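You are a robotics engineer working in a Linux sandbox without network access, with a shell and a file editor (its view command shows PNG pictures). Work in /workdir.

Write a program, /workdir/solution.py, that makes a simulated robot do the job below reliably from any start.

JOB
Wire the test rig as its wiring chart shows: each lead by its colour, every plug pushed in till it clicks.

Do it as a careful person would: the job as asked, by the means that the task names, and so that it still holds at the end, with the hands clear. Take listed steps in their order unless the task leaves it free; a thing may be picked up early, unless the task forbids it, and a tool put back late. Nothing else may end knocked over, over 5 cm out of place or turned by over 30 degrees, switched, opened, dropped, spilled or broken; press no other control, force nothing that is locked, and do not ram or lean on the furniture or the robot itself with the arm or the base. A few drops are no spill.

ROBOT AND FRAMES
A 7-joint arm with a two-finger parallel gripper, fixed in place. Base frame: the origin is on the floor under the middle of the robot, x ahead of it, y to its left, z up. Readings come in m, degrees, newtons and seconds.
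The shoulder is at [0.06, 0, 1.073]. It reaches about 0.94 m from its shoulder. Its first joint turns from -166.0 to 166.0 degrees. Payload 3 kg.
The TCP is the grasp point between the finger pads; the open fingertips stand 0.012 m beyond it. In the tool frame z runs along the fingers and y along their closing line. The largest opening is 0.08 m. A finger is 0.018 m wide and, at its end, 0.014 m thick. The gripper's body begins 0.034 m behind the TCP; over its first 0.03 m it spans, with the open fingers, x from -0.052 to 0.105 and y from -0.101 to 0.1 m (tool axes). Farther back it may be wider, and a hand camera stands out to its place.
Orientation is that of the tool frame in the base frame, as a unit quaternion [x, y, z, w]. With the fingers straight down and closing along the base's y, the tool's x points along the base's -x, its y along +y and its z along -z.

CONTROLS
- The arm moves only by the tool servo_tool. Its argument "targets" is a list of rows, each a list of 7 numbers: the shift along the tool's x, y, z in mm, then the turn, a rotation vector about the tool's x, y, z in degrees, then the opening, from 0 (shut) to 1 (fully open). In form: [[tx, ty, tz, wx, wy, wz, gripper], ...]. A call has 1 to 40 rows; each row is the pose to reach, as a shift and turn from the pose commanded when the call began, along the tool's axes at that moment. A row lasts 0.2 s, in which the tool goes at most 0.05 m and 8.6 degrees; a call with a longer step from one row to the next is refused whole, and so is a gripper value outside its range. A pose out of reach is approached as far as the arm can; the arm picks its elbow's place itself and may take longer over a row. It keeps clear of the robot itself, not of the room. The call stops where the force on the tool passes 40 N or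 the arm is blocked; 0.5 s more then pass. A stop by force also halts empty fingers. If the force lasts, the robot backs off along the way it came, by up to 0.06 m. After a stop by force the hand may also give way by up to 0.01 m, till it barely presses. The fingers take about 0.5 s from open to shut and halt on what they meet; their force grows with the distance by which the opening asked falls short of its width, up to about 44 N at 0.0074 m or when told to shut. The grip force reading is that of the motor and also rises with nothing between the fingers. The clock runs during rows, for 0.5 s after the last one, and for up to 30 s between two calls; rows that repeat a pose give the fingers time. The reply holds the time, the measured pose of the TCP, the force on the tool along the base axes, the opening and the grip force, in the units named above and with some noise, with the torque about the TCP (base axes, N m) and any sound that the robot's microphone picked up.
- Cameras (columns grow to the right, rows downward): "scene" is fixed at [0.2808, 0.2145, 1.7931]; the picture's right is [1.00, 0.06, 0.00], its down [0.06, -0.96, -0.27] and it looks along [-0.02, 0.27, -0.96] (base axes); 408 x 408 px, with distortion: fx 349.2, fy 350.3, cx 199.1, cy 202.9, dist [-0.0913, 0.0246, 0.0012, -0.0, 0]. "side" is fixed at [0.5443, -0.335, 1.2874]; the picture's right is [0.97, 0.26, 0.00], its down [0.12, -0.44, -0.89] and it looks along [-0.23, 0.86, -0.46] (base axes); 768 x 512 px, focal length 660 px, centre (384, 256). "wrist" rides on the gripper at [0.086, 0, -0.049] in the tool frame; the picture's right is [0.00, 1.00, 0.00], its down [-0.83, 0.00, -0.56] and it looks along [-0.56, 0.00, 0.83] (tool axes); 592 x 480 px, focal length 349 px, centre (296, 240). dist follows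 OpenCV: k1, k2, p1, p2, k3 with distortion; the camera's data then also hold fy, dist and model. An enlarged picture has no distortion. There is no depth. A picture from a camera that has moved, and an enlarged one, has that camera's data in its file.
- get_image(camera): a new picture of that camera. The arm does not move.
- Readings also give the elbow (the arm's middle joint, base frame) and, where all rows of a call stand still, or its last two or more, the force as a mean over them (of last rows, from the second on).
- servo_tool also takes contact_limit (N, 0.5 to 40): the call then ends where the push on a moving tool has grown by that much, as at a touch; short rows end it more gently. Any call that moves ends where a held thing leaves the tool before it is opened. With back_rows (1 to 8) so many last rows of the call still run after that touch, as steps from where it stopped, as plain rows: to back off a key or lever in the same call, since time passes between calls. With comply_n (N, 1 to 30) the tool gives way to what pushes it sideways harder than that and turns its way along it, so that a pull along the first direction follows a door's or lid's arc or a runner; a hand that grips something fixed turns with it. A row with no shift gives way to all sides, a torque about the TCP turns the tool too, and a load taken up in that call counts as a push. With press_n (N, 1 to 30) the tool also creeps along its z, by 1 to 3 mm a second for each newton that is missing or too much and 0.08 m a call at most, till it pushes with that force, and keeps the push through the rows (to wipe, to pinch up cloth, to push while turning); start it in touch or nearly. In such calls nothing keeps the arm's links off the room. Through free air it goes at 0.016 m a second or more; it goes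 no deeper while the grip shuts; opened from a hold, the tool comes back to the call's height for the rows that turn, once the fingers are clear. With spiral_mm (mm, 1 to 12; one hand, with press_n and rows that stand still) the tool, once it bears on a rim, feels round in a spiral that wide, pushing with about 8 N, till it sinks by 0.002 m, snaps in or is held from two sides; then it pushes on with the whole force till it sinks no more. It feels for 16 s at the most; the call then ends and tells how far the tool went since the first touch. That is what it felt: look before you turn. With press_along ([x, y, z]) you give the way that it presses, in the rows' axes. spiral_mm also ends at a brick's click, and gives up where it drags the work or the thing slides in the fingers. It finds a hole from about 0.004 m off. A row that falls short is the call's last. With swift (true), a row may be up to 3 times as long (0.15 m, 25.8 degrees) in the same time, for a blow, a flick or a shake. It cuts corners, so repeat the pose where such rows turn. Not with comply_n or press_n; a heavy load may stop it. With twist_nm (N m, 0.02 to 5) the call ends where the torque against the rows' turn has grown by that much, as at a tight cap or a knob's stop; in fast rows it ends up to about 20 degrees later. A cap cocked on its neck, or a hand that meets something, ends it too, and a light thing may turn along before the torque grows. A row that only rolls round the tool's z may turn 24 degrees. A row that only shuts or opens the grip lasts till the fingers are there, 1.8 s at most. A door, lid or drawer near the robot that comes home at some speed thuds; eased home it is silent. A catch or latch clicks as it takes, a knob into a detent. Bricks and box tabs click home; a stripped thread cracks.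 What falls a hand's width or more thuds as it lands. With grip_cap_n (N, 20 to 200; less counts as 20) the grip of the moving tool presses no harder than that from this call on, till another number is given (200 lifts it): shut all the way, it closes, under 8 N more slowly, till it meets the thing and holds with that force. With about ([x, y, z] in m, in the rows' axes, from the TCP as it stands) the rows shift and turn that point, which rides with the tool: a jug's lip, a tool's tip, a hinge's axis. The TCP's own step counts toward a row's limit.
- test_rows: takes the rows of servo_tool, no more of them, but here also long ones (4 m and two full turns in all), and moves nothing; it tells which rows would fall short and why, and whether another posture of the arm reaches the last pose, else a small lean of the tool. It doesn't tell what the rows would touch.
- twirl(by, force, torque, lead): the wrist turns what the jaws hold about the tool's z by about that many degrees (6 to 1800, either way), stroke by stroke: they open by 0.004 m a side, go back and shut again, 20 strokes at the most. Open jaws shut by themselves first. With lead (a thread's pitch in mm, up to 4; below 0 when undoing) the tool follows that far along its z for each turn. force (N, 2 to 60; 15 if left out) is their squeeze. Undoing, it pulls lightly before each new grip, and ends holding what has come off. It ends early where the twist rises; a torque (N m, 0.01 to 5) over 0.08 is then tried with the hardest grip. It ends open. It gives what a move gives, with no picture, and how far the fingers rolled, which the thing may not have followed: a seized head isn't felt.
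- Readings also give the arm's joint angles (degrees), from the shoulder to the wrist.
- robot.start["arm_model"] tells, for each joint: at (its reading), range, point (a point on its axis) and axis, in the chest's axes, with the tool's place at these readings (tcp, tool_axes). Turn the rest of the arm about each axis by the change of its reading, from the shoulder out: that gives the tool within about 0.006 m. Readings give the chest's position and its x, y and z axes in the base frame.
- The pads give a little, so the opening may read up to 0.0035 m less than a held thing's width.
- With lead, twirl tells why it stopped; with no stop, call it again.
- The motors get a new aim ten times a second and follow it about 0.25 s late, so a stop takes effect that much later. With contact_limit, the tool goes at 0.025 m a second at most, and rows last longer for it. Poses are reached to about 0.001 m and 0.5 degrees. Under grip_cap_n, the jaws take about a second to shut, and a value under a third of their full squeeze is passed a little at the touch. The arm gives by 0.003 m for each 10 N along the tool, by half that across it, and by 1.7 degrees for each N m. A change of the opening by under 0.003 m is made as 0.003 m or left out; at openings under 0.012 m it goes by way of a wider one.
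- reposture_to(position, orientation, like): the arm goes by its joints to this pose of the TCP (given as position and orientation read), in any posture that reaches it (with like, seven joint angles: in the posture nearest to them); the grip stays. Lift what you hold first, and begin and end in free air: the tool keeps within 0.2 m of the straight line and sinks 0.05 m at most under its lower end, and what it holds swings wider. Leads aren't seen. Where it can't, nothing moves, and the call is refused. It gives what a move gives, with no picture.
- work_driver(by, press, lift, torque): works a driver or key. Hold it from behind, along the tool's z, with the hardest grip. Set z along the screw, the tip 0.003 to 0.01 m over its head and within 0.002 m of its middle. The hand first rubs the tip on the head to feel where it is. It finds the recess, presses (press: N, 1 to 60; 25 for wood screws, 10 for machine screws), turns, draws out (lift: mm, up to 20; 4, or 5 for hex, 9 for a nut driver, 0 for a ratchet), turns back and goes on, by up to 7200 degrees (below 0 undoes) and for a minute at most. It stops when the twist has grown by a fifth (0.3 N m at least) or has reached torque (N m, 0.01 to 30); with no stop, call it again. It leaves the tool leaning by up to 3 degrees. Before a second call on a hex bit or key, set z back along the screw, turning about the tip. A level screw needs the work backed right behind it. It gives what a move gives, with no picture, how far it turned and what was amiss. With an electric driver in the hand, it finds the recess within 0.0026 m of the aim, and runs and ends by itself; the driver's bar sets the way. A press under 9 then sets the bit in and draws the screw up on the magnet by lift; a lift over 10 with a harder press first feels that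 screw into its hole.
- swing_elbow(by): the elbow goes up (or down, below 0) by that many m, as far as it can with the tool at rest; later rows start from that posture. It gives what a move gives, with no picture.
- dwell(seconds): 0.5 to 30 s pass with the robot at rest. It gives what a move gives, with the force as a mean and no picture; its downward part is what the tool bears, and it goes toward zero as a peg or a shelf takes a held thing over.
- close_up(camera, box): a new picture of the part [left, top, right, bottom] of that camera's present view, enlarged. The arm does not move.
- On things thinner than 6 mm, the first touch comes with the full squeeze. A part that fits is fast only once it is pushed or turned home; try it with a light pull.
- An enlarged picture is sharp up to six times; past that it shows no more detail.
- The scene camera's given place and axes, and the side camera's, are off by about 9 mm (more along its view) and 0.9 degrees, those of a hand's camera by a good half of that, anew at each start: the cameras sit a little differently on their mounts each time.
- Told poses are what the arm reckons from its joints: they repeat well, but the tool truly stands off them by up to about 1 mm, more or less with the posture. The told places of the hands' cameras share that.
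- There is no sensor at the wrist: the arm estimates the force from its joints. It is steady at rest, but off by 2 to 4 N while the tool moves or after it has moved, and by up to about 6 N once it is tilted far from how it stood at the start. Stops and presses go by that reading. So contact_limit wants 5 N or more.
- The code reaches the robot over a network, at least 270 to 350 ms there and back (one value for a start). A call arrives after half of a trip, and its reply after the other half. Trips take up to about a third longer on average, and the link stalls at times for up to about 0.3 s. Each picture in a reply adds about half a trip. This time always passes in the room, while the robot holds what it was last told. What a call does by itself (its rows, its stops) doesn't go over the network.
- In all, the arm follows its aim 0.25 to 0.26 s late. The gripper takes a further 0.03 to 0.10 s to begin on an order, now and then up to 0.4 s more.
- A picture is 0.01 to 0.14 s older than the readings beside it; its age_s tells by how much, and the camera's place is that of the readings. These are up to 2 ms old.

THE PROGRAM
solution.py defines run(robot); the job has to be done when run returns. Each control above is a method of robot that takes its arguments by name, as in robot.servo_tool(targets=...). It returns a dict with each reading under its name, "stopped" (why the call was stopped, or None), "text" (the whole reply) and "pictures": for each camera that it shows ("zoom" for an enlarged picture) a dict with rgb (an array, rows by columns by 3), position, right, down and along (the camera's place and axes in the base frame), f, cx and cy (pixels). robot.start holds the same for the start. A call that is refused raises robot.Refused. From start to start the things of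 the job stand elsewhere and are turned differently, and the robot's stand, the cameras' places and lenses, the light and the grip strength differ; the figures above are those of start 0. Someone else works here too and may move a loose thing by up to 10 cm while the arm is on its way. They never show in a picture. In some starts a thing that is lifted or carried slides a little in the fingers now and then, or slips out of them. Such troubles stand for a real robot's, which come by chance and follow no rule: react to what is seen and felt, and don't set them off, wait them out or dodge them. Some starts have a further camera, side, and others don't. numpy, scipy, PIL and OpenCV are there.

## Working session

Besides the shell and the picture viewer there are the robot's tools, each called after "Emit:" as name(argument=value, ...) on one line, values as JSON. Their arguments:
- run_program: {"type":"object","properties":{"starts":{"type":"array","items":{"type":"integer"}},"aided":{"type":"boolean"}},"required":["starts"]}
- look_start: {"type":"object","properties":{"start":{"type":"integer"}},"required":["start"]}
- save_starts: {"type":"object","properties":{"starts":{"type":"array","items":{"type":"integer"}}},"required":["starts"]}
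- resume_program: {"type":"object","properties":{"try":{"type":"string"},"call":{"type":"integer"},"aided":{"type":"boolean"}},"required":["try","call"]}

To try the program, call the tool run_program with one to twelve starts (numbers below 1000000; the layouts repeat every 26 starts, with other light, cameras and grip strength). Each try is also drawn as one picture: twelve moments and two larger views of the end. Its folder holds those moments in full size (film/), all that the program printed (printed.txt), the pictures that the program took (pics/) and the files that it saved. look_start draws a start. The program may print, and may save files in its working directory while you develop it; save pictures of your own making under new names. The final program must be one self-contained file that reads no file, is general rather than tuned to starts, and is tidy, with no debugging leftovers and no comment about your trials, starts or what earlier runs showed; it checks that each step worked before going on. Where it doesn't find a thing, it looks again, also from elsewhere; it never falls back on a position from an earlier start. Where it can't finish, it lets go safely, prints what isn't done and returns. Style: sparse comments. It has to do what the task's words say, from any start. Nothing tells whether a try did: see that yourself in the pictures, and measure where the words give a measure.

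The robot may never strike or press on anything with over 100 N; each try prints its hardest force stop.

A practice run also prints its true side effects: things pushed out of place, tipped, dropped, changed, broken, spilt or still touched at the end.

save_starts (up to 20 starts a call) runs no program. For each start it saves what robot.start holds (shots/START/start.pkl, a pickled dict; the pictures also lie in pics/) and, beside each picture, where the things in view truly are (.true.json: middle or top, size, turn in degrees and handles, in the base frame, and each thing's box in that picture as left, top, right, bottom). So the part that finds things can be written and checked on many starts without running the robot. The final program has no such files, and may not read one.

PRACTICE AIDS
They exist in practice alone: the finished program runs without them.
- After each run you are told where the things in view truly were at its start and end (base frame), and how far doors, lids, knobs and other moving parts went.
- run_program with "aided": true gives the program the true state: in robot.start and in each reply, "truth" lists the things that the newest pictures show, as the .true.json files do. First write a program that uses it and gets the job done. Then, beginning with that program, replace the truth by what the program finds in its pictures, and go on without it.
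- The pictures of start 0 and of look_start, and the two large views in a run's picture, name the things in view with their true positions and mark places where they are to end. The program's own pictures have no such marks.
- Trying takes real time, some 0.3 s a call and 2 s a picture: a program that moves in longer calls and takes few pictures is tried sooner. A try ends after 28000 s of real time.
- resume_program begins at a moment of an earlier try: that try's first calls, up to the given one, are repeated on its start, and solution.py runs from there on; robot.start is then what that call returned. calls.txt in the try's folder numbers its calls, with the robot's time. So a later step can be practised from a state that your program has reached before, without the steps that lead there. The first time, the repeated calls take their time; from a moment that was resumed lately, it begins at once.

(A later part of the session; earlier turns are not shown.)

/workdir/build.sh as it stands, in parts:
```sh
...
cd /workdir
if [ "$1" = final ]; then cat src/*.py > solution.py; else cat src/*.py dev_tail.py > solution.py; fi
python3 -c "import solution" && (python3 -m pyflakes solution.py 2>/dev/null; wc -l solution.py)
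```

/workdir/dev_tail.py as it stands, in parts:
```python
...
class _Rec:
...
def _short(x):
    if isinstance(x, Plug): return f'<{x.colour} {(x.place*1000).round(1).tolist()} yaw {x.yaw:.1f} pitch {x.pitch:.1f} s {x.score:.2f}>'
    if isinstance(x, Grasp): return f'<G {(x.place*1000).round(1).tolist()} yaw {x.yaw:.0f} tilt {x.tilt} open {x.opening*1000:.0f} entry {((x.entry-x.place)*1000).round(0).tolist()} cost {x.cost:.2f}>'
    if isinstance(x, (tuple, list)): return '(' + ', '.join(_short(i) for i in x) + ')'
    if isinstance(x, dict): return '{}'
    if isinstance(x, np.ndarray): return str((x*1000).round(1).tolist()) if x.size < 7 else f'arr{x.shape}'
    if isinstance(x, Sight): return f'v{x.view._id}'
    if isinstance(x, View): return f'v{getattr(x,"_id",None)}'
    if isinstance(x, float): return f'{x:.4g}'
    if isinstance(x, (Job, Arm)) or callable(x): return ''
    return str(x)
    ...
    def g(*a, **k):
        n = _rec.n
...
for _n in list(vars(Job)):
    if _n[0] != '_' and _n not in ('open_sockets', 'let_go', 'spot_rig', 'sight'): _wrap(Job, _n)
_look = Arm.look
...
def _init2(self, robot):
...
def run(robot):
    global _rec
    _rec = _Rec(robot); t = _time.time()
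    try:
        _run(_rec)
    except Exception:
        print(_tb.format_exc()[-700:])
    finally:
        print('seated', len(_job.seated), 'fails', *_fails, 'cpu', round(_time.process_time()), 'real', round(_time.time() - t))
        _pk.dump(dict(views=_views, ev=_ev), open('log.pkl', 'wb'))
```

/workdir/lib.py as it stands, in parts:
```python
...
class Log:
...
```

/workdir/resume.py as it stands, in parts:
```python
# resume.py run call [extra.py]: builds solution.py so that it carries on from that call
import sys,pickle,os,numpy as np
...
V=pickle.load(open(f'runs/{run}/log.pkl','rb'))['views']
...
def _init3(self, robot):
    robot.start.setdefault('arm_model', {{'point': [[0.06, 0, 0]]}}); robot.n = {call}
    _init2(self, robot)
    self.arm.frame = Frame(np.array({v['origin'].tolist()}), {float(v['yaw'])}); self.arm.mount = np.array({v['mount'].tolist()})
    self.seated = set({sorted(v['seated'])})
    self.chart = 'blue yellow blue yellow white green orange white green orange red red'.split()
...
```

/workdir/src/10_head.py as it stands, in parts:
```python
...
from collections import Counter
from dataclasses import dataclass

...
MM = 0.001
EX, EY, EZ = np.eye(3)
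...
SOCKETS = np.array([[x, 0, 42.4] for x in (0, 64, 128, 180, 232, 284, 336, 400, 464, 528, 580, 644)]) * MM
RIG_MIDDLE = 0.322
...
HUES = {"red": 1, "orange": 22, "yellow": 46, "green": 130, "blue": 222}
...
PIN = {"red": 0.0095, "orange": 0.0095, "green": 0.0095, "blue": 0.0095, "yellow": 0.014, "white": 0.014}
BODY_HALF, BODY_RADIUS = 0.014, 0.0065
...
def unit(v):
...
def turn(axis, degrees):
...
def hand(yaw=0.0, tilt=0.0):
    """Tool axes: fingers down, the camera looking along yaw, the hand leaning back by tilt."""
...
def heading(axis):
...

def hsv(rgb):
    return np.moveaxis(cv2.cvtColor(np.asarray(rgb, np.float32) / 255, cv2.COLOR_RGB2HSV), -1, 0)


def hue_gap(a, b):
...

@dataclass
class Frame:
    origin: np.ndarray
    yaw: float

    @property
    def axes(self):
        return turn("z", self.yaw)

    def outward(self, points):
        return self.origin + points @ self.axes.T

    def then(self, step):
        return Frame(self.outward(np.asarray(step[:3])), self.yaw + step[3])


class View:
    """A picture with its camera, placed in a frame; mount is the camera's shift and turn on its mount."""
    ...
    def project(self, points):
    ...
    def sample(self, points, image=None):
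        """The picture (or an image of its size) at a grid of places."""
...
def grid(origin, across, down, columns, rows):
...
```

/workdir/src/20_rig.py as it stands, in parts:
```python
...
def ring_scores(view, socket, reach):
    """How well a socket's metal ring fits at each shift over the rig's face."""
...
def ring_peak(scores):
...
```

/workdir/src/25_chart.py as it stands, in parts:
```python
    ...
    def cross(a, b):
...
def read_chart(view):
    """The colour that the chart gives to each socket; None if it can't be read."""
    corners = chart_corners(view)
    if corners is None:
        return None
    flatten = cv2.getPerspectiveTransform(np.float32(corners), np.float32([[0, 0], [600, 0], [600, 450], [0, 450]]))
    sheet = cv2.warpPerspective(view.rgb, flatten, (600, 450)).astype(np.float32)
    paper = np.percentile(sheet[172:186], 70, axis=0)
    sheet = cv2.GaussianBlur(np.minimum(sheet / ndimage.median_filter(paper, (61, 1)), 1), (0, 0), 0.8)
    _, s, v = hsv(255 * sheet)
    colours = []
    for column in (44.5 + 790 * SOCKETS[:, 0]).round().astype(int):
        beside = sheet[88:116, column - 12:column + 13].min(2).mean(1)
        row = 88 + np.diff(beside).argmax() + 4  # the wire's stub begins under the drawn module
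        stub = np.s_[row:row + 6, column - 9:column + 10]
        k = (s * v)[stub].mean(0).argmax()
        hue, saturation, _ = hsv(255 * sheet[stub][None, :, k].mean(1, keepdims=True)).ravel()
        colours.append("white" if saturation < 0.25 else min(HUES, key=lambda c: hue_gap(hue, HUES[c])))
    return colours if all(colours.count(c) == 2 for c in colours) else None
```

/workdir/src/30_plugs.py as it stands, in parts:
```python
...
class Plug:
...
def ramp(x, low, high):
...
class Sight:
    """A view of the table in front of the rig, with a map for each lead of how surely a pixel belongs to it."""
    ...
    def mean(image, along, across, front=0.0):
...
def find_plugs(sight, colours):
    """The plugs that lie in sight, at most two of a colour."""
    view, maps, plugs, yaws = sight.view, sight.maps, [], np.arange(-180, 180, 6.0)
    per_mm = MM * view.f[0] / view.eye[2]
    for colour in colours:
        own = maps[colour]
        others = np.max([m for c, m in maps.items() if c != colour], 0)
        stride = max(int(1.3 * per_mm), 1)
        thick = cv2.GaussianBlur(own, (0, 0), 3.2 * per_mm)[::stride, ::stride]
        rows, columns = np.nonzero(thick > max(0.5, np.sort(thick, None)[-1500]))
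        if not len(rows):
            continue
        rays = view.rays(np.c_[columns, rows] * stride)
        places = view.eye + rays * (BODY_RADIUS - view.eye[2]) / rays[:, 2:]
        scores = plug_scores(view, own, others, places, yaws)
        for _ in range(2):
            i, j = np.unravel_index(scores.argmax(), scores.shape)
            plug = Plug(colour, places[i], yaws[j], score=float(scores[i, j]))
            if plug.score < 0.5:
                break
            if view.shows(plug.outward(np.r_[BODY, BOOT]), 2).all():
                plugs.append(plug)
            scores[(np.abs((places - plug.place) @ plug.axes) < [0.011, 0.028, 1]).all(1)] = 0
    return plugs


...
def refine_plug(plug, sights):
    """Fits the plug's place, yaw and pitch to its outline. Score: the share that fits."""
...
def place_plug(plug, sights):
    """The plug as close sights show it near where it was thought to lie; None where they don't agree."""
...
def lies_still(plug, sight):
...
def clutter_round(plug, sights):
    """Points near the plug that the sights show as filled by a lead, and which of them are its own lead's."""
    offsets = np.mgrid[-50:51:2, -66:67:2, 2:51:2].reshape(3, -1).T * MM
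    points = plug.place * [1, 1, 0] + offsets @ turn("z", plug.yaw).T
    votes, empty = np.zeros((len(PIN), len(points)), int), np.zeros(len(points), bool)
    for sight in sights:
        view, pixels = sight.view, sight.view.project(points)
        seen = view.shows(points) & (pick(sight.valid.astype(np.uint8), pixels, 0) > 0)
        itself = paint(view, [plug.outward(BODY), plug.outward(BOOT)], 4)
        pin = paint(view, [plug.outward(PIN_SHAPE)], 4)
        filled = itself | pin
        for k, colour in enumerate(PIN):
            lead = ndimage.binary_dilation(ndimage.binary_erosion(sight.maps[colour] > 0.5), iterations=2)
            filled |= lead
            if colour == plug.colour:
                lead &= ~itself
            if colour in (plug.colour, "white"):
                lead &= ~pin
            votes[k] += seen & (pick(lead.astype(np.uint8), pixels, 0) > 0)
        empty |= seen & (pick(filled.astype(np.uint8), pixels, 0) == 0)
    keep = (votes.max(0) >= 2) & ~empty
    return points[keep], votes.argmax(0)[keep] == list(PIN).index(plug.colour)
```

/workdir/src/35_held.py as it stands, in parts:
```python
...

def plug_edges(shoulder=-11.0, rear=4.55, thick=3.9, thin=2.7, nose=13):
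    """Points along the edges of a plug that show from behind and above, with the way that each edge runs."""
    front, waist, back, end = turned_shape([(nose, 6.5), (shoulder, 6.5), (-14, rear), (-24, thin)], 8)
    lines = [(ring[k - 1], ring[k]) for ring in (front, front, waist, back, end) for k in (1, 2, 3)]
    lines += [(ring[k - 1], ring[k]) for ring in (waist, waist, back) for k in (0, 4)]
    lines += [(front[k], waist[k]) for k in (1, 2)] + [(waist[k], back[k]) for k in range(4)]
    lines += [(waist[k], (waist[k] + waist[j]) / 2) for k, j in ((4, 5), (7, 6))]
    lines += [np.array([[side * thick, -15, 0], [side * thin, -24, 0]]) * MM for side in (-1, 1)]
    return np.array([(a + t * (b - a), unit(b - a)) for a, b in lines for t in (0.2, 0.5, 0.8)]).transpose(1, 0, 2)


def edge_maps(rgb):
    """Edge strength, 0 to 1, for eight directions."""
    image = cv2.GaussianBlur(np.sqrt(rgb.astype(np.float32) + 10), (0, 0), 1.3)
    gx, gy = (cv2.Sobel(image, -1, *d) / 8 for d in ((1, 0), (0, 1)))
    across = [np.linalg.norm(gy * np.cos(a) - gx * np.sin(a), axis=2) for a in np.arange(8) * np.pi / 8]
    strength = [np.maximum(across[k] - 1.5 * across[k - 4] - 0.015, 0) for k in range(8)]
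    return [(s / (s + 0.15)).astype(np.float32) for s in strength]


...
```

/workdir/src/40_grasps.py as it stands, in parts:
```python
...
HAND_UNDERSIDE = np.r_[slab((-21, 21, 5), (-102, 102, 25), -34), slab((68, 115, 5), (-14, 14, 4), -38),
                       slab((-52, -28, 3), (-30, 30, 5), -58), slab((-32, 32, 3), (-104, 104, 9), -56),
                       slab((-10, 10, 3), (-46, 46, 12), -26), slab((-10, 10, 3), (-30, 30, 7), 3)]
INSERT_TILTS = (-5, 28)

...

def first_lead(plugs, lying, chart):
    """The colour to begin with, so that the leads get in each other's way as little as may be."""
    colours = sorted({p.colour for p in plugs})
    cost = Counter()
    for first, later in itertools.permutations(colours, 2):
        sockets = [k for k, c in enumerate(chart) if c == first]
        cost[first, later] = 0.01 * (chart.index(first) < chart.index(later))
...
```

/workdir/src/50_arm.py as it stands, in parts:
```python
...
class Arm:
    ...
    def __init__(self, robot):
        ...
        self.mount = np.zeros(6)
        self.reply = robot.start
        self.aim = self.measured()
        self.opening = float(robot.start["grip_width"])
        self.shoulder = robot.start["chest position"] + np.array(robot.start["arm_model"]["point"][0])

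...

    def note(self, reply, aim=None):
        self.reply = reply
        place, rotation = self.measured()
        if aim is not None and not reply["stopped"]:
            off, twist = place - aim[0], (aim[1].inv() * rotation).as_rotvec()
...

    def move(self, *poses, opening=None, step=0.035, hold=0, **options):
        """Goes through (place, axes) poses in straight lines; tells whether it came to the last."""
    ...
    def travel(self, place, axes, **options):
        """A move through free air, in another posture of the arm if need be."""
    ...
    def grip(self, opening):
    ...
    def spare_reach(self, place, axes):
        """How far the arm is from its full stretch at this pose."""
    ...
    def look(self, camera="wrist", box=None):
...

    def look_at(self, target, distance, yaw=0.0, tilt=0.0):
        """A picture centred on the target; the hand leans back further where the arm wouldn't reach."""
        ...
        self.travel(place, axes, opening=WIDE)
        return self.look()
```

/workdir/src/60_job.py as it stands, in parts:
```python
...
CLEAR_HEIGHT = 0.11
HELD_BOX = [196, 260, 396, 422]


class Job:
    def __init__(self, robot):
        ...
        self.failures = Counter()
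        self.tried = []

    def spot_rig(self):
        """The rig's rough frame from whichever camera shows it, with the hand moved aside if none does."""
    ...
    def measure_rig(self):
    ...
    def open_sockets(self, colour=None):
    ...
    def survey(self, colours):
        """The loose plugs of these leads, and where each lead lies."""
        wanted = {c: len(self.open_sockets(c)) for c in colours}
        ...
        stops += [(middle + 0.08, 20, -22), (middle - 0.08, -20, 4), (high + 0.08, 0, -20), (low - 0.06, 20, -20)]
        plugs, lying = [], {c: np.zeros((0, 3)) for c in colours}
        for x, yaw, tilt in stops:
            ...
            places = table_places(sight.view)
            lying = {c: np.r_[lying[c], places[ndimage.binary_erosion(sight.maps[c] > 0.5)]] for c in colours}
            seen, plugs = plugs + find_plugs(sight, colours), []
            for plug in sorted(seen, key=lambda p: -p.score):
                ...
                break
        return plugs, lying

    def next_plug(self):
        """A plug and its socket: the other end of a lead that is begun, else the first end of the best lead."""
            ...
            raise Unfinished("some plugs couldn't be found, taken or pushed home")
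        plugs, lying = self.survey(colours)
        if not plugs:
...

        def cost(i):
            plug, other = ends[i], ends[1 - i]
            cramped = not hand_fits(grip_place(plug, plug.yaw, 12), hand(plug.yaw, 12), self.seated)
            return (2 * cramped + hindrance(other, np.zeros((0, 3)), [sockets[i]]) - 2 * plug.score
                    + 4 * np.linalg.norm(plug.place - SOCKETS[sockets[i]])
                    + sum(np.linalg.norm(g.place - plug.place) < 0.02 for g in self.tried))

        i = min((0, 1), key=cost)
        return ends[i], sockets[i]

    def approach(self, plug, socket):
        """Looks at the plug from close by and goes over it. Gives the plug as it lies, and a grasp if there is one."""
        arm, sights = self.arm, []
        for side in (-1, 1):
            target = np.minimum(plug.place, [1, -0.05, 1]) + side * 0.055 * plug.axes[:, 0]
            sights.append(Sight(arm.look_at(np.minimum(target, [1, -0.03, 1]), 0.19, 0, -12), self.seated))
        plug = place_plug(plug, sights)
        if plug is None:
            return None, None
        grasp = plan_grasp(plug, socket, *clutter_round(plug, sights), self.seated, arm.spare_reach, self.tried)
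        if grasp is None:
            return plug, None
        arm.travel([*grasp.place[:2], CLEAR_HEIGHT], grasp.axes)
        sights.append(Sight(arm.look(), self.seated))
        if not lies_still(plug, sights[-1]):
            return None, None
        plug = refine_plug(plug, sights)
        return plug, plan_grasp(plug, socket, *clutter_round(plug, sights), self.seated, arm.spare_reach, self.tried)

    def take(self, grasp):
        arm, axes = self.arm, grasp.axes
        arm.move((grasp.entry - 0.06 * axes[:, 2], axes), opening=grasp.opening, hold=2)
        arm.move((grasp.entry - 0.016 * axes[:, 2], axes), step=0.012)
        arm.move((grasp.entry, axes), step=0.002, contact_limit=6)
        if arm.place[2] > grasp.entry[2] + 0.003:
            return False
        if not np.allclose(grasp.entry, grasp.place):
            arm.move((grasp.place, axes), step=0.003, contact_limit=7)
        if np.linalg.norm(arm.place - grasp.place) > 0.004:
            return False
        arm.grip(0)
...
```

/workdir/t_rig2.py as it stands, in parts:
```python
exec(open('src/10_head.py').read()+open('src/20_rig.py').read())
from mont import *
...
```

```bash
cd /workdir && cat > /tmp/edit.py <<'EOF'
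def sub(f,a,b,n=1):
    s=open(f).read();assert a in s,(f,a);open(f,'w').write(s.replace(a,b))
def between(f,a,b,new):
    s=open(f).read();i=s.index(a);j=s.index(b,i) if b else len(s);open(f,'w').write(s[:i]+new+s[j:])
EOF
cp /tmp/edit.py ed.py
python3 - <<'EOF'
from ed import *
H='src/35_held.py'
sub(H,"def plug_edges(shoulder=-11.0, rear=4.55, thick=3.9, thin=2.7, nose=13)","def plug_edges()")
sub(H,"[(nose, 6.5), (shoulder, 6.5), (-14, rear), (-24, thin)]","[(13, 6.5), (-11, 6.5), (-14, 4.65), (-24, 2.7)]")
sub(H,"side * thick","side * 3.9");sub(H,"side * thin","side * 2.7")
between(H,"def edge_maps",None,'''EDGE_POINTS, EDGE_RUNS = plug_edges()


class Edges:
    """Tells how strongly a picture shows a plug's edges, for poses near a guess."""

    def __init__(self, view, guess):
        self.view = view
        image = cv2.GaussianBlur(np.sqrt(view.rgb.astype(np.float32) + 10), (0, 0), 1.3)
        gx, gy = (cv2.Sobel(image, -1, *d) / 8 for d in ((1, 0), (0, 1)))
        across = np.array([np.linalg.norm(gy * np.cos(a) - gx * np.sin(a), axis=2) for a in np.arange(8) * np.pi / 8])
        edge = np.maximum(across - 1.5 * np.roll(across, 4, 0) - 0.015, 0)
        self.soft, self.sharp = (ndimage.gaussian_filter(edge / (edge + 0.15), (0, s, s)) for s in (2.8, 0.8))
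        run = view.project(guess.outward(EDGE_POINTS + MM * EDGE_RUNS)) - view.project(guess.outward(EDGE_POINTS))
        self.direction = (np.arctan2(run[:, 1], run[:, 0]) * 8 / np.pi).round() % 8

    def strength(self, maps, places, order=1):
        u, v = np.moveaxis(self.view.project(places), -1, 0)
        return ndimage.map_coordinates(maps, [self.direction + 0 * u, v, u], order=order).mean(-1)


def shown_colour(plug, view):
    patch = grid(np.array([0, -12, 5]) * MM, MM * EX, MM * np.array([0, -1, -0.25]), np.arange(-2, 3), np.arange(10))
    return colour_name(np.median(view.sample(plug.outward(patch)), (0, 1)), 0.36)


def fit_held(guess, view):
    """The plug between the fingers, from its edges in an enlarged picture."""
    edges = Edges(view, guess)
    side, sight = guess.axes[:, 0], unit(guess.place - view.eye)
    basis = np.array([side, sight, np.cross(side, sight)]) * MM

    def posed(q):
        return Plug(guess.colour, guess.place + q[:3] @ basis, guess.yaw + q[4], guess.pitch + q[3])

    def misfit(q, maps):
        places = posed(q).outward(EDGE_POINTS @ turn("y", q[5]))
        return 0.0005 * q[4] ** 2 + 0.003 * abs(q[1]) - edges.strength(maps, places)

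    shifts, starts, fits = np.mgrid[-2:2.1:0.5, -12:13:4, -9:9:0.4].reshape(3, -1).T, [], []
    for pitch in range(-36, 37, 2):
        places = posed(np.array([0, 0, 0, pitch, 0])).outward(EDGE_POINTS) + (shifts @ basis)[:, None]
        scores = edges.strength(edges.soft, places, 0)
        starts.append((scores.max(), *shifts[scores.argmax()], pitch))
    for (_, *start), roll in itertools.product(sorted(starts)[-3:], (0, -10, 10)):
        q = np.array([*start, 0, roll])
        for maps in (edges.soft, edges.sharp):
            simplex = q + np.r_[np.zeros((1, 6)), np.diag([0.25, 2, 0.25, 1.5, 1.5, 4])]
            fit = minimize(misfit, q, (maps,), "Nelder-Mead", options={"initial_simplex": simplex, "xatol": 0.05})
            q = fit.x
        fits.append(fit)
    best = min(fits, key=lambda f: f.fun)
    plug = posed(best.x)
    return replace(plug, colour=shown_colour(plug, view), score=-float(best.fun))


def seat_of(socket, view):
    """The plug that stands in a socket, as far out as the picture shows it."""
    home = Plug("", SOCKETS[socket] - BODY_HALF * EY, 0.0)
    edges = Edges(view, home)
    shifts = np.mgrid[-2:2.1:0.25, -12:3:0.25, 0:1].reshape(3, -1).T * MM
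    scores = edges.strength(edges.sharp, home.outward(EDGE_POINTS) + shifts[:, None])
    plug = replace(home, place=home.place + shifts[scores.argmax()], score=float(scores.max()))
    return replace(plug, colour=shown_colour(plug, view))


''')
sub('src/10_head.py','import dataclass','import dataclass, replace')
sub('src/10_head.py','''@dataclass
class Frame''','''def colour_name(rgb, pale):
    hue, saturation, _ = hsv(np.reshape(rgb, (1, 1, 3))).ravel()
    return "white" if saturation < pale else min(HUES, key=lambda c: hue_gap(hue, HUES[c]))


@dataclass
class Frame''')
between('src/25_chart.py',"        k = (s * v)","    return colours",'''        colours.append(colour_name(255 * sheet[stub].mean(0)[(s * v)[stub].mean(0).argmax()], 0.25))
''')
P='src/30_plugs.py'
sub(P,"np.mgrid[-50:51:2, -66:67:2, 2:51:2]","np.mgrid[-70:71:2, -116:51:2, 2:53:2]")
s=open(P).read()
open(P,'w').write(s+'''def follow_cable(plug, points):
    """(place, yaw) every few millimetres along the cable behind a plug, from the points of its lead."""
    place, back = plug.outward(-0.024 * EY), -plug.axes[:, 1]
    trail = [(place, plug.yaw)]
    while len(trail) < 14:
        near = points[np.linalg.norm((points - place - 0.007 * back) * [1, 1, 0.7], axis=1) < 0.005]
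        if len(near) < 3:
            break
        back = unit(back + 1.5 * unit(near.mean(0) - place) * [1, 1, 0.3])
        place = near.mean(0)
        trail.append((place, heading(-back)))
    return trail


''')

G='src/40_grasps.py'
between(G,"INSERT_TILTS",None,'''LEAST_SLANT, MOST_SLANT = -5, 28  # of the hand to a plug that it is to push in


@dataclass
class Grasp:
    place: np.ndarray
    yaw: float
    tilt: float
    opening: float
    cost: float
    tow_to: tuple = None  # (place, yaw) of the hand, where the grasp only serves to draw the plug clear

    @property
    def axes(self):
        return hand(self.yaw, self.tilt)


def hand_fits(place, axes, seated):
    """Whether the hand keeps off the table, the rig and the plugs in it."""
    x, y, z = (place + HAND_UNDERSIDE @ axes.T).T
    height = np.select([y > 0.05, y > 0.004, y > -0.004, y > -0.008], [0.2, 0.09, 0.076, 0.015], 0.003)
    for k in seated:
        height = np.maximum(height, (np.abs(x - SOCKETS[k, 0]) < 0.008) * (y > -0.034) * 0.0495)
    return bool((z > height).all())


def grip_place(point, yaw, tilt, clearance=0.001):
    lowest = clearance + 0.012 * np.cos(np.radians(tilt)) + 0.009 * abs(np.sin(np.radians(tilt)))
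    down = hand(yaw, tilt)[:, 2]
    return point + down * max(lowest - point[2], 0.003) / down[2]


def plain_grasp_fits(plug, seated):
    return abs(plug.yaw) < 80 and hand_fits(grip_place(plug.place, plug.yaw, 14), hand(plug.yaw, 14), seated)


def crowding(plug, points):
    """From 0 to 1, how near these points of leads come to where the fingers would go."""
    aside, ahead, _ = np.abs((points - plug.place) @ turn("z", plug.yaw)).T
    gap = np.hypot(np.maximum(aside - 0.015, 0) * 0.8, np.maximum(ahead - 0.008, 0)).min(initial=1)
    return np.exp(-(gap / 0.015) ** 2)


def hanging(sockets):
    """Roughly where a lead hangs from one socket or between two."""
    a, x = np.linspace(0, np.pi, 80), SOCKETS[sockets, 0]
    out = np.sin(a) ** 0.8
    return np.c_[x.mean() + np.ptp(x) / 2 * np.cos(a), -0.038 - (0.144 - 0.25 * np.ptp(x)) * out, 0.042 - 0.04 * out]


def hindrance(plug, sockets):
    """How much a lead in these sockets would be in the way of taking the plug."""
    return crowding(plug, hanging(sockets)) + 0.6 * (plain_grasp_fits(plug, ()) > plain_grasp_fits(plug, sockets))


def first_lead(plugs, lying, chart):
    """The colour to begin with, so that the leads get in each other's way as little as may be."""
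    colours = sorted({p.colour for p in plugs})
    cost = Counter()
    for first, later in itertools.permutations(colours, 2):
        cost[first, later] = 0.01 * (chart.index(first) < chart.index(later))
        for plug in plugs:
            if plug.colour == first:
                cost[first, later] += 1.5 * crowding(plug, lying[later])
            elif plug.colour == later:
                cost[first, later] += hindrance(plug, [k for k, c in enumerate(chart) if c == first])
    return min(itertools.permutations(colours), key=lambda o: sum(map(cost.get, itertools.combinations(o, 2))))[0]


def free_spots(plug, obstacles, seated, spare_reach):
    """(cost, plug) for places near by where the plug could lie and be easy to take."""
    spots = []
    for aside, y in itertools.product(np.arange(-0.09, 0.1, 0.015), np.arange(-0.06, -0.2, -0.015)):
        spot = Plug(plug.colour, np.array([plug.place[0] + aside, y, BODY_RADIUS]), 0.0)
        if spare_reach(spot.place, hand(0, 12)) > 0.005 and plain_grasp_fits(spot, seated):
            spots.append((2 * crowding(spot, obstacles) + 5 * np.linalg.norm(spot.place - plug.place), spot))
    return sorted(spots, key=lambda s: s[0])


class Planner:
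    """Weighs the ways of taking hold of a plug, or of its cable, among the leads round it."""

    def __init__(self, plug, sights, seated, spare_reach, tried):
        self.plug, self.seated, self.spare_reach, self.tried = plug, seated, spare_reach, tried
        points, own = clutter_round(plug, sights)
        self.trail = follow_cable(plug, points[own])
        line = np.array([plug.outward(-0.018 * EY)] + [place for place, _ in self.trail])
        tail = own & (np.linalg.norm((points[:, None] - line) * [1, 1, 0.4], axis=2).min(1) < 0.0075)
        self.clutter, self.own = points[~tail], own[~tail]

    def hold(self, point, yaw, tilt, clearance, lanes):
        """The best grasp of a point with the hand set so, over (opening, shift aside) lanes in mm; None if none."""
        yaw = (yaw + 180) % 360 - 180
        place, axes = grip_place(point, yaw, tilt, clearance), hand(yaw, tilt)
        if not -80 < yaw < 150 or not hand_fits(place, axes, self.seated) or self.spare_reach(place, axes) < 0.004:
            return None
        ahead, aside, up = ((place - self.clutter) @ axes).T / MM
        weight = ramp(np.abs(ahead), 12, 8) * (self.clutter[:, 2] > clearance)
        grasps = []
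        for opening, shift in lanes:
            out = np.abs(aside - shift) - opening / 2
            under = weight @ ramp(out, 16, 12)
            brushed = (weight * (1 + 4 * self.own)) @ ramp(out - 1.3 * np.clip(up - 6, 0, 16), 17, 11)
            cost = min(under / 15, 3) + under / 150 + brushed / 200 + (abs(opening - lanes[0][0]) + abs(shift)) / 30
            at = place - shift * MM * axes[:, 1]
            cost += 2 * sum(np.linalg.norm(at - g.place) < 0.008 and hue_gap(yaw, g.yaw) < 20 for g in self.tried)
            grasps.append(Grasp(at, yaw, tilt, opening * MM, cost))
        return min(grasps, key=lambda g: g.cost)

    def cheapest(self, options, lanes):
        best = None
        for cost, *setting in sorted(options, key=lambda o: o[0]):
            if best and cost >= best.cost:
                break
            grasp = self.hold(*setting, lanes)
            if grasp and (not best or grasp.cost + cost < best.cost):
                best = replace(grasp, cost=grasp.cost + cost)
        return best

    def direct(self, socket):
        """A grasp of the plug's body with which it can go into the socket."""
        plug, options = self.plug, []
        for tilt in (12, 17, 21, 6, 0, -8, -16):
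            slant = tilt - plug.pitch
            at_socket = SOCKETS[socket] - 0.016 * EY - 0.008 * hand(0, slant)[:, 2]
            if LEAST_SLANT + 3 < slant < MOST_SLANT - 3 and self.spare_reach(at_socket, hand(0, slant)) > 0.008:
                options += [(abs(swing) / 22 + abs(slant - 12) / 20 + abs(along + 2) / 14 + (clearance - 1) / 3,
                             plug.outward(along * MM * EY), plug.yaw + swing, tilt, clearance * MM)
                            for swing in (0, 10, -10, 20, -20, 30, -30, 40, -40) for along in (-2, -7, 3)
                            for clearance in ((1, 4.5) if tilt == 0 else (1,))]
        return self.cheapest(options, ((26, 0), (18, 0), (22, -3), (22, 3), (32, -7), (32, 7)))

    def tow(self, obstacles):
        """A grasp of the plug or its cable, and where to draw it so that the plug lies clear."""
        plug, tows = self.plug, []
        obstacles = np.r_[obstacles, self.clutter[::4]]
        spots = [s for s in free_spots(plug, obstacles, self.seated, self.spare_reach)
                 if np.linalg.norm(s[1].place - plug.place) > 0.02][:40]
        for n, (point, yaw) in enumerate([(plug.place, plug.yaw)] + self.trail[:-1]):
            options = [(abs(swing) / 50 + abs(tilt - 4) / 30 + n / 25, point, yaw + swing + flip, tilt, 0.0003)
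                       for swing in (0, 20, -20, 40, -40) for flip in (0, 180) for tilt in (4, 12, 20, -10)]
            grasp = self.cheapest(options, ((16, 0), (10, 0), (16, 4), (16, -4)) if n else ((28, 0), (19, 0)))
            for cost, spot in spots if grasp else ():
                swing = np.clip(grasp.yaw - plug.yaw, -80, 150) - grasp.yaw
                end = (spot.place + turn("z", swing) @ (grasp.place - plug.place)) * [1, 1, 0]
                end[2] = grip_place(spot.place, 0, grasp.tilt)[2]
                if end[1] < -0.25 or not all(
                        hand_fits(grasp.place + t * (end - grasp.place), hand(grasp.yaw + t * swing, grasp.tilt),
                                  self.seated) for t in (0.25, 0.5, 0.75, 1)):
                    continue
                way = np.linspace(grasp.place, end, 8)[1:, None, :2]
                met = np.linalg.norm((obstacles[:, :2] - way) * [0.6, 1], axis=2).min(1, initial=1) < 0.012
                pushed = np.maximum.accumulate(met).mean() * np.linalg.norm(end - grasp.place)
                lag = n * abs(spot.place[0] - plug.place[0])
                tows.append(replace(grasp, cost=grasp.cost + cost + 10 * pushed + lag, tow_to=(end, grasp.yaw + swing)))
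        return min(tows, key=lambda g: g.cost, default=None)


''')

J='src/60_job.py'
sub(J,"HELD_BOX = [196, 260, 396, 422]\n","")
sub(J,"        self.tried = []\n","        self.tows = Counter()\n        self.tried = []\n        self.lying = {}\n")
sub(J,'''        """The loose plugs of these leads, and where each lead lies."""''','''        """The loose plugs of these leads. Notes where each lead lies."""''')
sub(J,"plugs, lying = [], {c: np.zeros((0, 3)) for c in colours}","plugs, self.lying = [], dict.fromkeys(PIN, np.zeros((0, 3)))")
sub(J,"            lying = {c: np.r_[lying[c], places[ndimage.binary_erosion(sight.maps[c] > 0.5)]] for c in colours}\n",
"""            for colour, lead in sight.maps.items():
                self.lying[colour] = np.r_[self.lying[colour], places[ndimage.binary_erosion(lead > 0.5)][::3]]
""")
sub(J,"        return plugs, lying\n","        return plugs\n")
sub(J,"plugs, lying = self.survey","plugs = self.survey");sub(J,"first_lead(plugs, lying,","first_lead(plugs, self.lying,")
between(J,"        def cost(i):",None,'''        def cost(i):
            plug, other = ends[i], ends[1 - i]
            way = np.abs(plug.place - SOCKETS[sockets[i]]) @ [8, 4, 0]
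            failed = sum(np.linalg.norm(g.place - plug.place) < 0.02 for g in self.tried)
            return way + failed + hindrance(other, [sockets[i]]) - plain_grasp_fits(plug, self.seated) - 2 * plug.score

        i = min((0, 1), key=cost)
        return ends[i], sockets[i]

    def obstacles(self, colour):
        """Points of all that hangs from the rig, and of the other leads on the table."""
        points = [np.zeros((0, 3))]
        for other in set(self.chart):
            sockets = [k for k in self.seated if self.chart[k] == other]
            if sockets:
                points.append(hanging(sockets))
            if len(sockets) < 2 and other != colour:
                points.append(self.lying[other])
        return np.concatenate(points)

    def plan(self, plug, socket, sights):
        planner = Planner(plug, sights, self.seated, self.arm.spare_reach, self.tried)
        direct, toll = planner.direct(socket), 0.7 + self.tows[socket]
        tow = planner.tow(self.obstacles(plug.colour)) if not direct or direct.cost > toll + 0.3 else None
        return tow if tow and (not direct or toll + 0.7 * tow.cost < direct.cost) else direct

    def approach(self, plug, socket):
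        """Looks at the plug from close by and goes over it. Gives the plug as it lies, and a grasp if there is one."""
        arm, sights = self.arm, []
        for side in (-1, 1):
            target = np.minimum(plug.outward(-0.01 * EY), [1, -0.05, 1]) + side * 0.055 * plug.axes[:, 0]
            sights.append(Sight(arm.look_at(np.minimum(target, [1, -0.03, 1]), 0.19, 0, -12), self.seated))
        plug = place_plug(plug, sights)
        grasp = plug and self.plan(plug, socket, sights)
        if not grasp or not arm.travel([*grasp.place[:2], CLEAR_HEIGHT], grasp.axes):
            return plug, None
        sights.append(Sight(arm.look(), self.seated))
        if not lies_still(plug, sights[-1]):
            return None, None
        plug = refine_plug(plug, sights)
        return plug, self.plan(plug, socket, sights)

    def take(self, grasp):
        """Lowers the fingers and shuts them; tells whether they hold anything."""
        arm, axes = self.arm, grasp.axes
        if not arm.move((grasp.place - 0.06 * axes[:, 2], axes), opening=grasp.opening, hold=2):
            return False
        arm.move((grasp.place - 0.03 * axes[:, 2], axes), step=0.012)
        arm.move((grasp.place - 0.008 * axes[:, 2], axes), contact_limit=6)
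        if not arm.reply["stopped"]:
            arm.move((grasp.place, axes), step=0.002, contact_limit=6)
        if arm.place[2] > grasp.place[2] + 0.0035:
            return False
        arm.grip(0)
        return arm.width > 0.0015

    def holds_plug(self):
        return 0.0108 < self.arm.width < 0.0138

    def let_go(self):
        arm = self.arm
        if arm.opening == 0:
            arm.grip(max(arm.width + 0.01, 0.014))
        place, axes = arm.place, arm.axes
        if place[2] < CLEAR_HEIGHT - 0.01:
            arm.move((place - axes[:, 2] * (CLEAR_HEIGHT - place[2]), axes), step=0.015)

    def held_plug(self, colour, offset, slant):
        """Where a plug is that has this place in the tool's frame and this slant to it."""
        axes = self.arm.axes
        return Plug(colour, self.arm.place + axes @ offset, heading(-axes[:, 0]), tilt_of(axes) - slant)

    def lay_down(self, colour):
        arm = self.arm
        here, tilt = arm.place, np.clip(tilt_of(arm.axes), 0, 18)
        spot = free_spots(Plug(colour, here, 0.0), self.obstacles(colour), self.seated, arm.spare_reach)[0][1].place
        arm.move((np.minimum(here, [1, -0.06, 1]), arm.axes), ([*spot[:2], max(here[2], 0.02)], hand(0, tilt)),
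                 ([*spot[:2], 0.018], hand(0, tilt)), contact_limit=6)

    def carry(self, socket, slant):
        """Draws the pin out from under whatever hangs over it, and brings the plug over the leads to its socket."""
        arm, axes, x = self.arm, self.arm.axes, SOCKETS[socket, 0]
        back = arm.place + 0.004 * EZ + 0.022 * unit(axes[:, 0] * [1, 1, 0])
        back[1] = min(back[1], arm.place[1], -0.07)
        return arm.move((arm.place + 0.003 * EZ, axes), (back, axes), ([*back[:2], 0.072], axes),
                        ([x, -0.072, 0.072], hand(0, slant)), ([x, -0.064, 0.05 + max(14 - slant, 0) * 0.0012], hand(0, slant)),
                        contact_limit=9) and self.holds_plug()

    def push_home(self, home, axes, pin):
        """Pushes the held plug toward the hand's home place, feeling for the hole; tells whether it clicked."""
        arm = self.arm
        arm.heard.clear()
        arm.move((home - (pin - 0.005) * EY, axes), step=0.001, contact_limit=7)
        for force in (22, 30):
            if not arm.clicked:
                arm.move(hold=5, press_n=force, spiral_mm=4, press_along=(EY @ arm.axes).tolist())
            if arm.place[1] < home[1] - pin + 0.003:
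                break
        else:
            if not arm.clicked:
                arm.move((arm.place * [1, 0, 1] + (home[1] + 0.008) * EY, arm.axes), step=0.0005,
                         contact_limit=np.clip(34 + arm.force[1], 5, 34))
        return arm.clicked

    def insert(self, colour, socket, offset, slant):
        """Sights the held plug against its socket and pushes it in."""
        arm, pin = self.arm, PIN[colour]
        for _ in range(3):
            stand_off = arm.place, arm.axes
            view = arm.look(box=arm.box_round(arm.place + 0.002 * arm.axes[:, 2], 200))
            plug = fit_held(self.held_plug(colour, offset, slant), view)
            if plug.score > 0.3:
                offset, slant = (plug.place - arm.place) @ arm.axes, tilt_of(arm.axes) - plug.pitch
            if plug.colour != colour or not LEAST_SLANT < slant < MOST_SLANT or offset[0] > 0.005:
                return False
            shift, score = aim_ring(view, socket)
            axes = hand(0, slant)
            home = SOCKETS[socket] + shift * (score > 0.5) - BODY_HALF * EY - axes @ offset
            arm.move((home - (pin + 0.016) * EY, axes), (home - (pin + 0.004) * EY, axes), contact_limit=7)
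            if self.push_home(home, axes, pin):
                return True
            arm.move((arm.place * [1, 0, 1] + (home[1] - pin - 0.016) * EY, arm.axes), step=0.003)
            if not arm.move(stand_off, step=0.01) or not self.holds_plug():
                return False
        return False

    def connect(self, plug, socket):
        """One go at getting a plug into its socket, or into a better place; tells whether that went as planned."""
        arm = self.arm
        plug, grasp = self.approach(plug, socket)
        if not grasp:
            return False
        if not self.take(grasp) or not (grasp.tow_to or self.holds_plug()):
            self.tried.append(grasp)
            return False
        if grasp.tow_to:
            self.tows[socket] += 1
            end, axes = grasp.tow_to[0], hand(grasp.tow_to[1], grasp.tilt)
            arm.move((arm.place + 0.005 * EZ, arm.axes), (end + 0.005 * EZ, axes), (end + MM * EZ, axes), contact_limit=7)
            return self.tows[socket] < 4
        offset, slant = (plug.place - arm.place) @ arm.axes * [1, 0, 1], grasp.tilt - plug.pitch
        if self.carry(socket, slant) and self.insert(plug.colour, socket, offset, slant):
            self.seated.add(socket)
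            return True
        if arm.width > 0.0015:
            self.lay_down(plug.colour)
        return False

    def inspect(self):
        """Looks at every socket again, and counts as seated only what still is."""
        for group in np.split(np.arange(len(SOCKETS)), 4):
            middle = SOCKETS[group].mean(0) - 0.02 * EY
            view = self.arm.look_at(middle, 0.22, 0, 14, zoom=290)
            for k in group:
                seat_of(k, view)

    def wire(self):
        self.arm.frame = self.spot_rig()
        self.measure_rig()
        while self.open_sockets():
            plug, socket = self.next_plug()
            if plug and not self.connect(plug, socket):
                self.failures[plug.colour] += 1
            self.let_go()
        self.inspect()


def aim_ring(view, socket):
    return ring_peak(ring_scores(view, SOCKETS[socket], 0.003))


def run(robot):
    job = Job(robot)
    try:
        job.wire()
    except Unfinished as reason:
        print("Not done:", reason)
    job.arm.look_at([RIG_MIDDLE, -0.05, 0.02], 0.44, 0, -5)
''')
A='src/50_arm.py'
sub(A,"    def look_at(self, target, distance, yaw=0.0, tilt=0.0):","""    def box_round(self, place, width):
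        \"\"\"The part of the hand camera's picture round a place.\"\"\"
        offset = Rotation.from_quat(self.robot.start["orientation"]).apply((place - self.place) @ self.axes)
        view = View(self.robot.start["pictures"]["wrist"], Frame(np.array(self.robot.start["position"]), 0.0), self.mount)
        size = np.array(view.rgb.shape[1::-1])
        half = size * width / size[0] / 2
        middle = np.clip(view.project(offset), half, size - half)
        return np.r_[middle - half, middle + half].round().astype(int).tolist()

    def look_at(self, target, distance, yaw=0.0, tilt=0.0, zoom=None):""")
sub(A,"        return self.look()\n","        return self.look(box=zoom and self.box_round(target, zoom))\n")
sub(A,"        self.reply = reply\n","        self.reply = reply\n        self.heard.append(str(reply.get(\"heard\")))\n")
sub(A,"        self.reply = robot.start\n","        self.reply = robot.start\n        self.heard = []\n")
sub(A,"    def note(",'''    @property
    def clicked(self):
        return any("snap" in sound or "click" in sound for sound in self.heard)

    def note(''')
sub('src/10_head.py',"def hsv(",'''def tilt_of(axes):
    return float(-np.degrees(np.arcsin(axes[2, 0])))


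def hsv(''')
D='dev_tail.py'
sub(D,"entry {((x.entry-x.place)*1000).round(0).tolist()}","{\"TOW \"+_short(x.tow_to) if x.tow_to else \"\"}")
sub(D,"'spot_rig', 'sight')","'spot_rig', 'obstacles', 'holds_plug', 'held_plug')")
sub(D,"'fails', *_fails,","'tows', dict(_job.tows), 'fails', *_fails,")
sub('resume.py',"    _init2(self, robot)\n","    robot.start['pictures'] = robot.r.get_image(camera='wrist')['pictures']; robot.n += 1\n    _init2(self, robot)\n")
EOF
./build.sh
cat > t4.py <<'EOF'
from lib import *
L=Log('runs/007_start0')
for n,c,a,r in L.ev:
    if n=='lies_still':
        p=Plug(**a[0][1]);i=a[1][1];S=[L.sight(j) for j in (i-2,i-1,i)];seated=L.V[i]['seated']
        t=time.time();P=Planner(p,S,seated,lambda a,b:1,[]);g=P.direct(0);t1=time.time()
        ch='bybywgowgorr';ob=np.concatenate([np.zeros((0,3))]+[hanging(k) for c in set(ch) if (k:=[k for k in seated if ch[k]==c])])
        w=P.tow(ob)
        print(p.colour,(p.place*1000).round(),round(p.yaw),len(P.trail),len(P.clutter),'G',round(g.yaw),g.tilt,g.opening,round(g.cost,2),'T',(w.place*1000).round(),round(w.yaw),(w.tow_to[0]*1000).round(),round(w.cost,2),round(t1-t,1),round(time.time()-t1,1))
EOF
python3 t4.py
```

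```text
1284 solution.py
orange [524. -76.   7.] -25 10 2708 G -25 12 0.026000000000000002 0.08 T [514. -98.  13.] -25 [ 524. -129.   14.] 0.24 0.3 0.2
orange [479. -50.   8.] -4 13 1553 G -4 12 0.022 0.25 T [477. -74.  13.] -4 [479. -99.  14.] 0.24 0.4 0.2
red [602. -57.   7.] -15 13 1452 G -15 12 0.026000000000000002 0.01 T [595. -80.  13.] -15 [587. -99.  14.] 0.19 0.2 0.2
red [653. -69.   8.] -17 11 3 G -17 12 0.026000000000000002 0.02 T [646. -93.  13.] -17 [ 653. -114.   14.] 0.14 0.3 0.2
green [416. -96.   8.] -17 11 3068 G -17 12 0.026000000000000002 0.02 T [416. -96.  13.] -17 [431. -75.  14.] 0.14 0.2 0.3
green [369. -75.   8.] 28 10 1738 G 28 12 0.022 4.92 T [385. -96.  14.] 28 [403. -85.  15.] 1.36 0.5 0.3
blue [-27. -92.   7.] 30 10 1510 G 30 12 0.022 0.52 T [ -12. -119.   13.] 32 [ -27. -151.   14.] 0.23 0.2 0.3
blue [ 20. -52.   8.] 19 12 572 G 29 21 0.022 2.18 T [ 32. -89.  13.] 17 [ 64. -98.  14.] 0.49 0.2 0.3
yellow [194. -83.   8.] 22 14 3539 G 22 12 0.026000000000000002 0.04 T [ 204. -105.   13.] 22 [179. -84.  14.] 0.41 0.3 0.4
yellow [112. -81.   8.] 20 11 49 G 20 12 0.026000000000000002 0.0 T [112. -81.  13.] 20 [112. -60.  14.] 0.11 0.3 0.3
white [238. -82.   9.] -15 13 2293 G -15 12 0.026000000000000002 0.08 T [238. -83.  13.] -15 [238. -60.  14.] 0.28 0.2 0.3
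white [293. -83.   9.] -21 11 1680 G -21 21 0.026000000000000002 1.01 T [ 284. -105.   13.] -21 [ 293. -189.   14.] 0.46 0.3 0.3
```

```bash
cd /workdir && wc -l src/* dev_tail.py
```

```text
  134 src/10_head.py
  113 src/20_rig.py
   48 src/25_chart.py
  252 src/30_plugs.py
   79 src/35_held.py
  167 src/40_grasps.py
  123 src/50_arm.py
  283 src/60_job.py
   85 dev_tail.py
 1284 total
```

Emit:
run_program(starts=[16,19,21,36], aided=true)

```text
start 16: the program ran to its end; ended at 747 s after 316 calls; force stops 0; side effects: none; picture: runs/009_start16/film.png
truly, at the start (base frame, m): blue lead middle [-0.004, 0.691, 0.743]; blue plug middle [0.059, 0.77, 0.746], turned -54.0 degrees; blue plug middle [0.09, 0.728, 0.746], turned -54.0 degrees; yellow lead middle [0.078, 0.599, 0.743]; yellow plug middle [0.156, 0.667, 0.746], turned -64.0 degrees; yellow plug middle [0.179, 0.62, 0.746], turned -64.0 degrees; white lead middle [0.211, 0.503, 0.746]; white plug middle [0.255, 0.567, 0.747], turned 157.0 degrees; white plug middle [0.298, 0.568, 0.746], turned 121.0 degrees; green lead middle [0.281, 0.434, 0.743]; green plug middle [0.374, 0.469, 0.746], turned -86.0 degrees; green plug middle [0.381, 0.417, 0.746], turned -83.0 degrees; orange lead middle [0.451, 0.31, 0.743]; orange plug middle [0.456, 0.41, 0.746], turned -17.0 degrees; orange plug middle [0.505, 0.395, 0.746], turned -17.0 degrees; red lead middle [0.425, 0.269, 0.744]
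truly, at the end (base frame, m): blue lead middle [0.14, 0.69, 0.764]; blue plug middle [0.161, 0.802, 0.782], turned -45.0 degrees; blue plug middle [0.251, 0.712, 0.782], turned -46.0 degrees; yellow lead middle [0.18, 0.65, 0.762]; yellow plug middle [0.207, 0.759, 0.782], turned -45.0 degrees; yellow plug middle [0.289, 0.677, 0.782], turned -45.0 degrees; white lead middle [0.323, 0.514, 0.77]; white plug middle [0.445, 0.521, 0.782], turned 135.0 degrees; white plug middle [0.326, 0.64, 0.782], turned 135.0 degrees; green lead middle [0.362, 0.476, 0.763]; green plug middle [0.361, 0.601, 0.783], turned -45.0 degrees; green plug middle [0.488, 0.474, 0.782], turned -47.0 degrees; orange lead middle [0.404, 0.438, 0.766]; orange plug middle [0.398, 0.565, 0.782], turned -45.0 degrees; orange plug middle [0.534, 0.429, 0.782], turned -46.0 degrees; red lead middle [0.526, 0.303, 0.762]
seated 12 tows {6: 1, 7: 1} fails cpu 68 real 968

start 19: the program ran to its end; ended at 672 s after 308 calls; force stops 0; side effects: none; picture: runs/009_start19/film.png
truly, at the start (base frame, m): blue lead middle [-0.029, 0.627, 0.741]; blue plug middle [0.05, 0.689, 0.746], turned -67.0 degrees; blue plug middle [0.07, 0.641, 0.746], turned -67.0 degrees; yellow lead middle [0.137, 0.632, 0.743]; yellow plug middle [0.169, 0.73, 0.746], turned -32.0 degrees; yellow plug middle [0.213, 0.703, 0.746], turned -32.0 degrees; white lead middle [0.267, 0.455, 0.743]; white plug middle [0.268, 0.557, 0.746], turned -15.0 degrees; white plug middle [0.318, 0.544, 0.746], turned -15.0 degrees; green lead middle [0.354, 0.35, 0.743]; green plug middle [0.355, 0.45, 0.746], turned -17.0 degrees; green plug middle [0.406, 0.436, 0.746], turned -15.0 degrees; orange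 lead middle [0.355, 0.279, 0.746]; orange plug middle [0.435, 0.351, 0.747], turned -55.0 degrees; orange plug middle [0.43, 0.322, 0.746], turned -45.0 degrees; red lead middle [0.418, 0.234, 0.743]
truly, at the end (base frame, m): blue lead middle [0.139, 0.691, 0.764]; blue plug middle [0.16, 0.802, 0.782], turned -45.0 degrees; blue plug middle [0.25, 0.712, 0.782], turned -46.0 degrees; yellow lead middle [0.18, 0.65, 0.761]; yellow plug middle [0.207, 0.759, 0.782], turned -45.0 degrees; yellow plug middle [0.289, 0.677, 0.782], turned -46.0 degrees; white lead middle [0.32, 0.516, 0.762]; white plug middle [0.326, 0.64, 0.782], turned -45.0 degrees; white plug middle [0.445, 0.521, 0.782], turned -45.0 degrees; green lead middle [0.364, 0.473, 0.764]; green plug middle [0.361, 0.601, 0.783], turned -45.0 degrees; green plug middle [0.488, 0.474, 0.782], turned -46.0 degrees; orange lead middle [0.404, 0.435, 0.766]; orange plug middle [0.398, 0.565, 0.782], turned -45.0 degrees; orange plug middle [0.534, 0.429, 0.782], turned -45.0 degrees; red lead middle [0.525, 0.303, 0.762]
seated 12 tows {5: 1, 6: 1} fails cpu 65 real 955

start 21: the program ran to its end; ended at 841 s after 400 calls; force stops 0; side effects: none; picture: runs/009_start21/film.png
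truly, at the start (base frame, m): blue lead middle [0.464, 0.508, 0.744]; blue plug middle [0.547, 0.567, 0.746], turned -70.0 degrees; blue plug middle [0.563, 0.518, 0.747], turned -70.0 degrees; yellow lead middle [0.532, 0.527, 0.75]; yellow plug middle [0.586, 0.469, 0.748], turned 63.0 degrees; yellow plug middle [0.576, 0.432, 0.747], turned 13.0 degrees; white lead middle [0.493, 0.276, 0.744]; white plug middle [0.569, 0.345, 0.746], turned -62.0 degrees; white plug middle [0.593, 0.299, 0.746], turned -62.0 degrees; green lead middle [0.439, 0.249, 0.743]; green plug middle [0.538, 0.228, 0.747], turned -117.0 degrees; green plug middle [0.514, 0.182, 0.746], turned -117.0 degrees; orange lead middle [0.466, 0.077, 0.743]; orange plug middle [0.567, 0.083, 0.746], turned -102.0 degrees; orange plug middle [0.556, 0.032, 0.746], turned -102.0 degrees; red lead middle [0.483, -0.135, 0.743]
truly, at the end (base frame, m): blue lead middle [0.536, 0.488, 0.766]; blue plug middle [0.631, 0.554, 0.782], turned -90.0 degrees; blue plug middle [0.63, 0.426, 0.783], turned -89.0 degrees; yellow lead middle [0.537, 0.432, 0.764]; yellow plug middle [0.633, 0.374, 0.782], turned 90.0 degrees; yellow plug middle [0.633, 0.49, 0.782], turned 90.0 degrees; white lead middle [0.541, 0.239, 0.761]; white plug middle [0.633, 0.322, 0.782], turned -89.0 degrees; white plug middle [0.633, 0.154, 0.782], turned -90.0 degrees; green lead middle [0.547, 0.169, 0.762]; green plug middle [0.631, 0.269, 0.782], turned -88.0 degrees; green plug middle [0.631, 0.09, 0.782], turned -91.0 degrees; orange lead middle [0.548, 0.131, 0.768]; orange plug middle [0.631, 0.218, 0.782], turned -90.0 degrees; orange plug middle [0.631, 0.026, 0.782], turned -91.0 degrees; red lead middle [0.536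, -0.058, 0.762]
seated 12 tows {7: 1, 8: 1, 6: 1, 3: 1, 2: 1} fails r11@40 b2@354 cpu 83 real 1150

start 36: the program ran to its end; ended at 951 s after 418 calls; force stops 0; side effects: none; picture: runs/009_start36/film.png
truly, at the start (base frame, m): blue lead middle [0.575, 0.483, 0.743]; blue plug middle [0.672, 0.512, 0.746], turned -88.0 degrees; blue plug middle [0.674, 0.46, 0.746], turned -88.0 degrees; yellow lead middle [0.544, 0.399, 0.743]; yellow plug middle [0.652, 0.411, 0.746], turned -93.0 degrees; yellow plug middle [0.634, 0.373, 0.746], turned -90.0 degrees; white lead middle [0.584, 0.304, 0.743]; white plug middle [0.688, 0.309, 0.746], turned -100.0 degrees; white plug middle [0.675, 0.259, 0.746], turned -102.0 degrees; green lead middle [0.535, 0.136, 0.743]; green plug middle [0.628, 0.175, 0.746], turned -82.0 degrees; green plug middle [0.635, 0.123, 0.746], turned -82.0 degrees; orange lead middle [0.566, -0.014, 0.744]; orange plug middle [0.665, 0.034, 0.746], turned -73.0 degrees; orange plug middle [0.657, -0.023, 0.747], turned -76.0 degrees; red lead middle [0.58, -0.094, 0.744]
truly, at the end (base frame, m): blue lead middle [0.64, 0.433, 0.766]; blue plug middle [0.73, 0.504, 0.782], turned -91.0 degrees; blue plug middle [0.731, 0.376, 0.782], turned -90.0 degrees; yellow lead middle [0.637, 0.382, 0.762]; yellow plug middle [0.733, 0.44, 0.782], turned -90.0 degrees; yellow plug middle [0.733, 0.324, 0.782], turned -90.0 degrees; white lead middle [0.646, 0.208, 0.767]; white plug middle [0.733, 0.272, 0.782], turned -90.0 degrees; white plug middle [0.733, 0.104, 0.782], turned -91.0 degrees; green lead middle [0.643, 0.131, 0.76]; green plug middle [0.73, 0.22, 0.782], turned -89.0 degrees; green plug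 middle [0.731, 0.04, 0.782], turned -91.0 degrees; orange lead middle [0.649, 0.059, 0.765]; orange plug middle [0.731, 0.169, 0.782], turned -92.0 degrees; orange plug middle [0.73, -0.024, 0.782], turned -90.0 degrees; red lead middle [0.644, -0.079, 0.768]
seated 12 tows {9: 1, 6: 1, 4: 1, 2: 1} fails r10@100 o9@158 y3@315 cpu 88 real 1366
```

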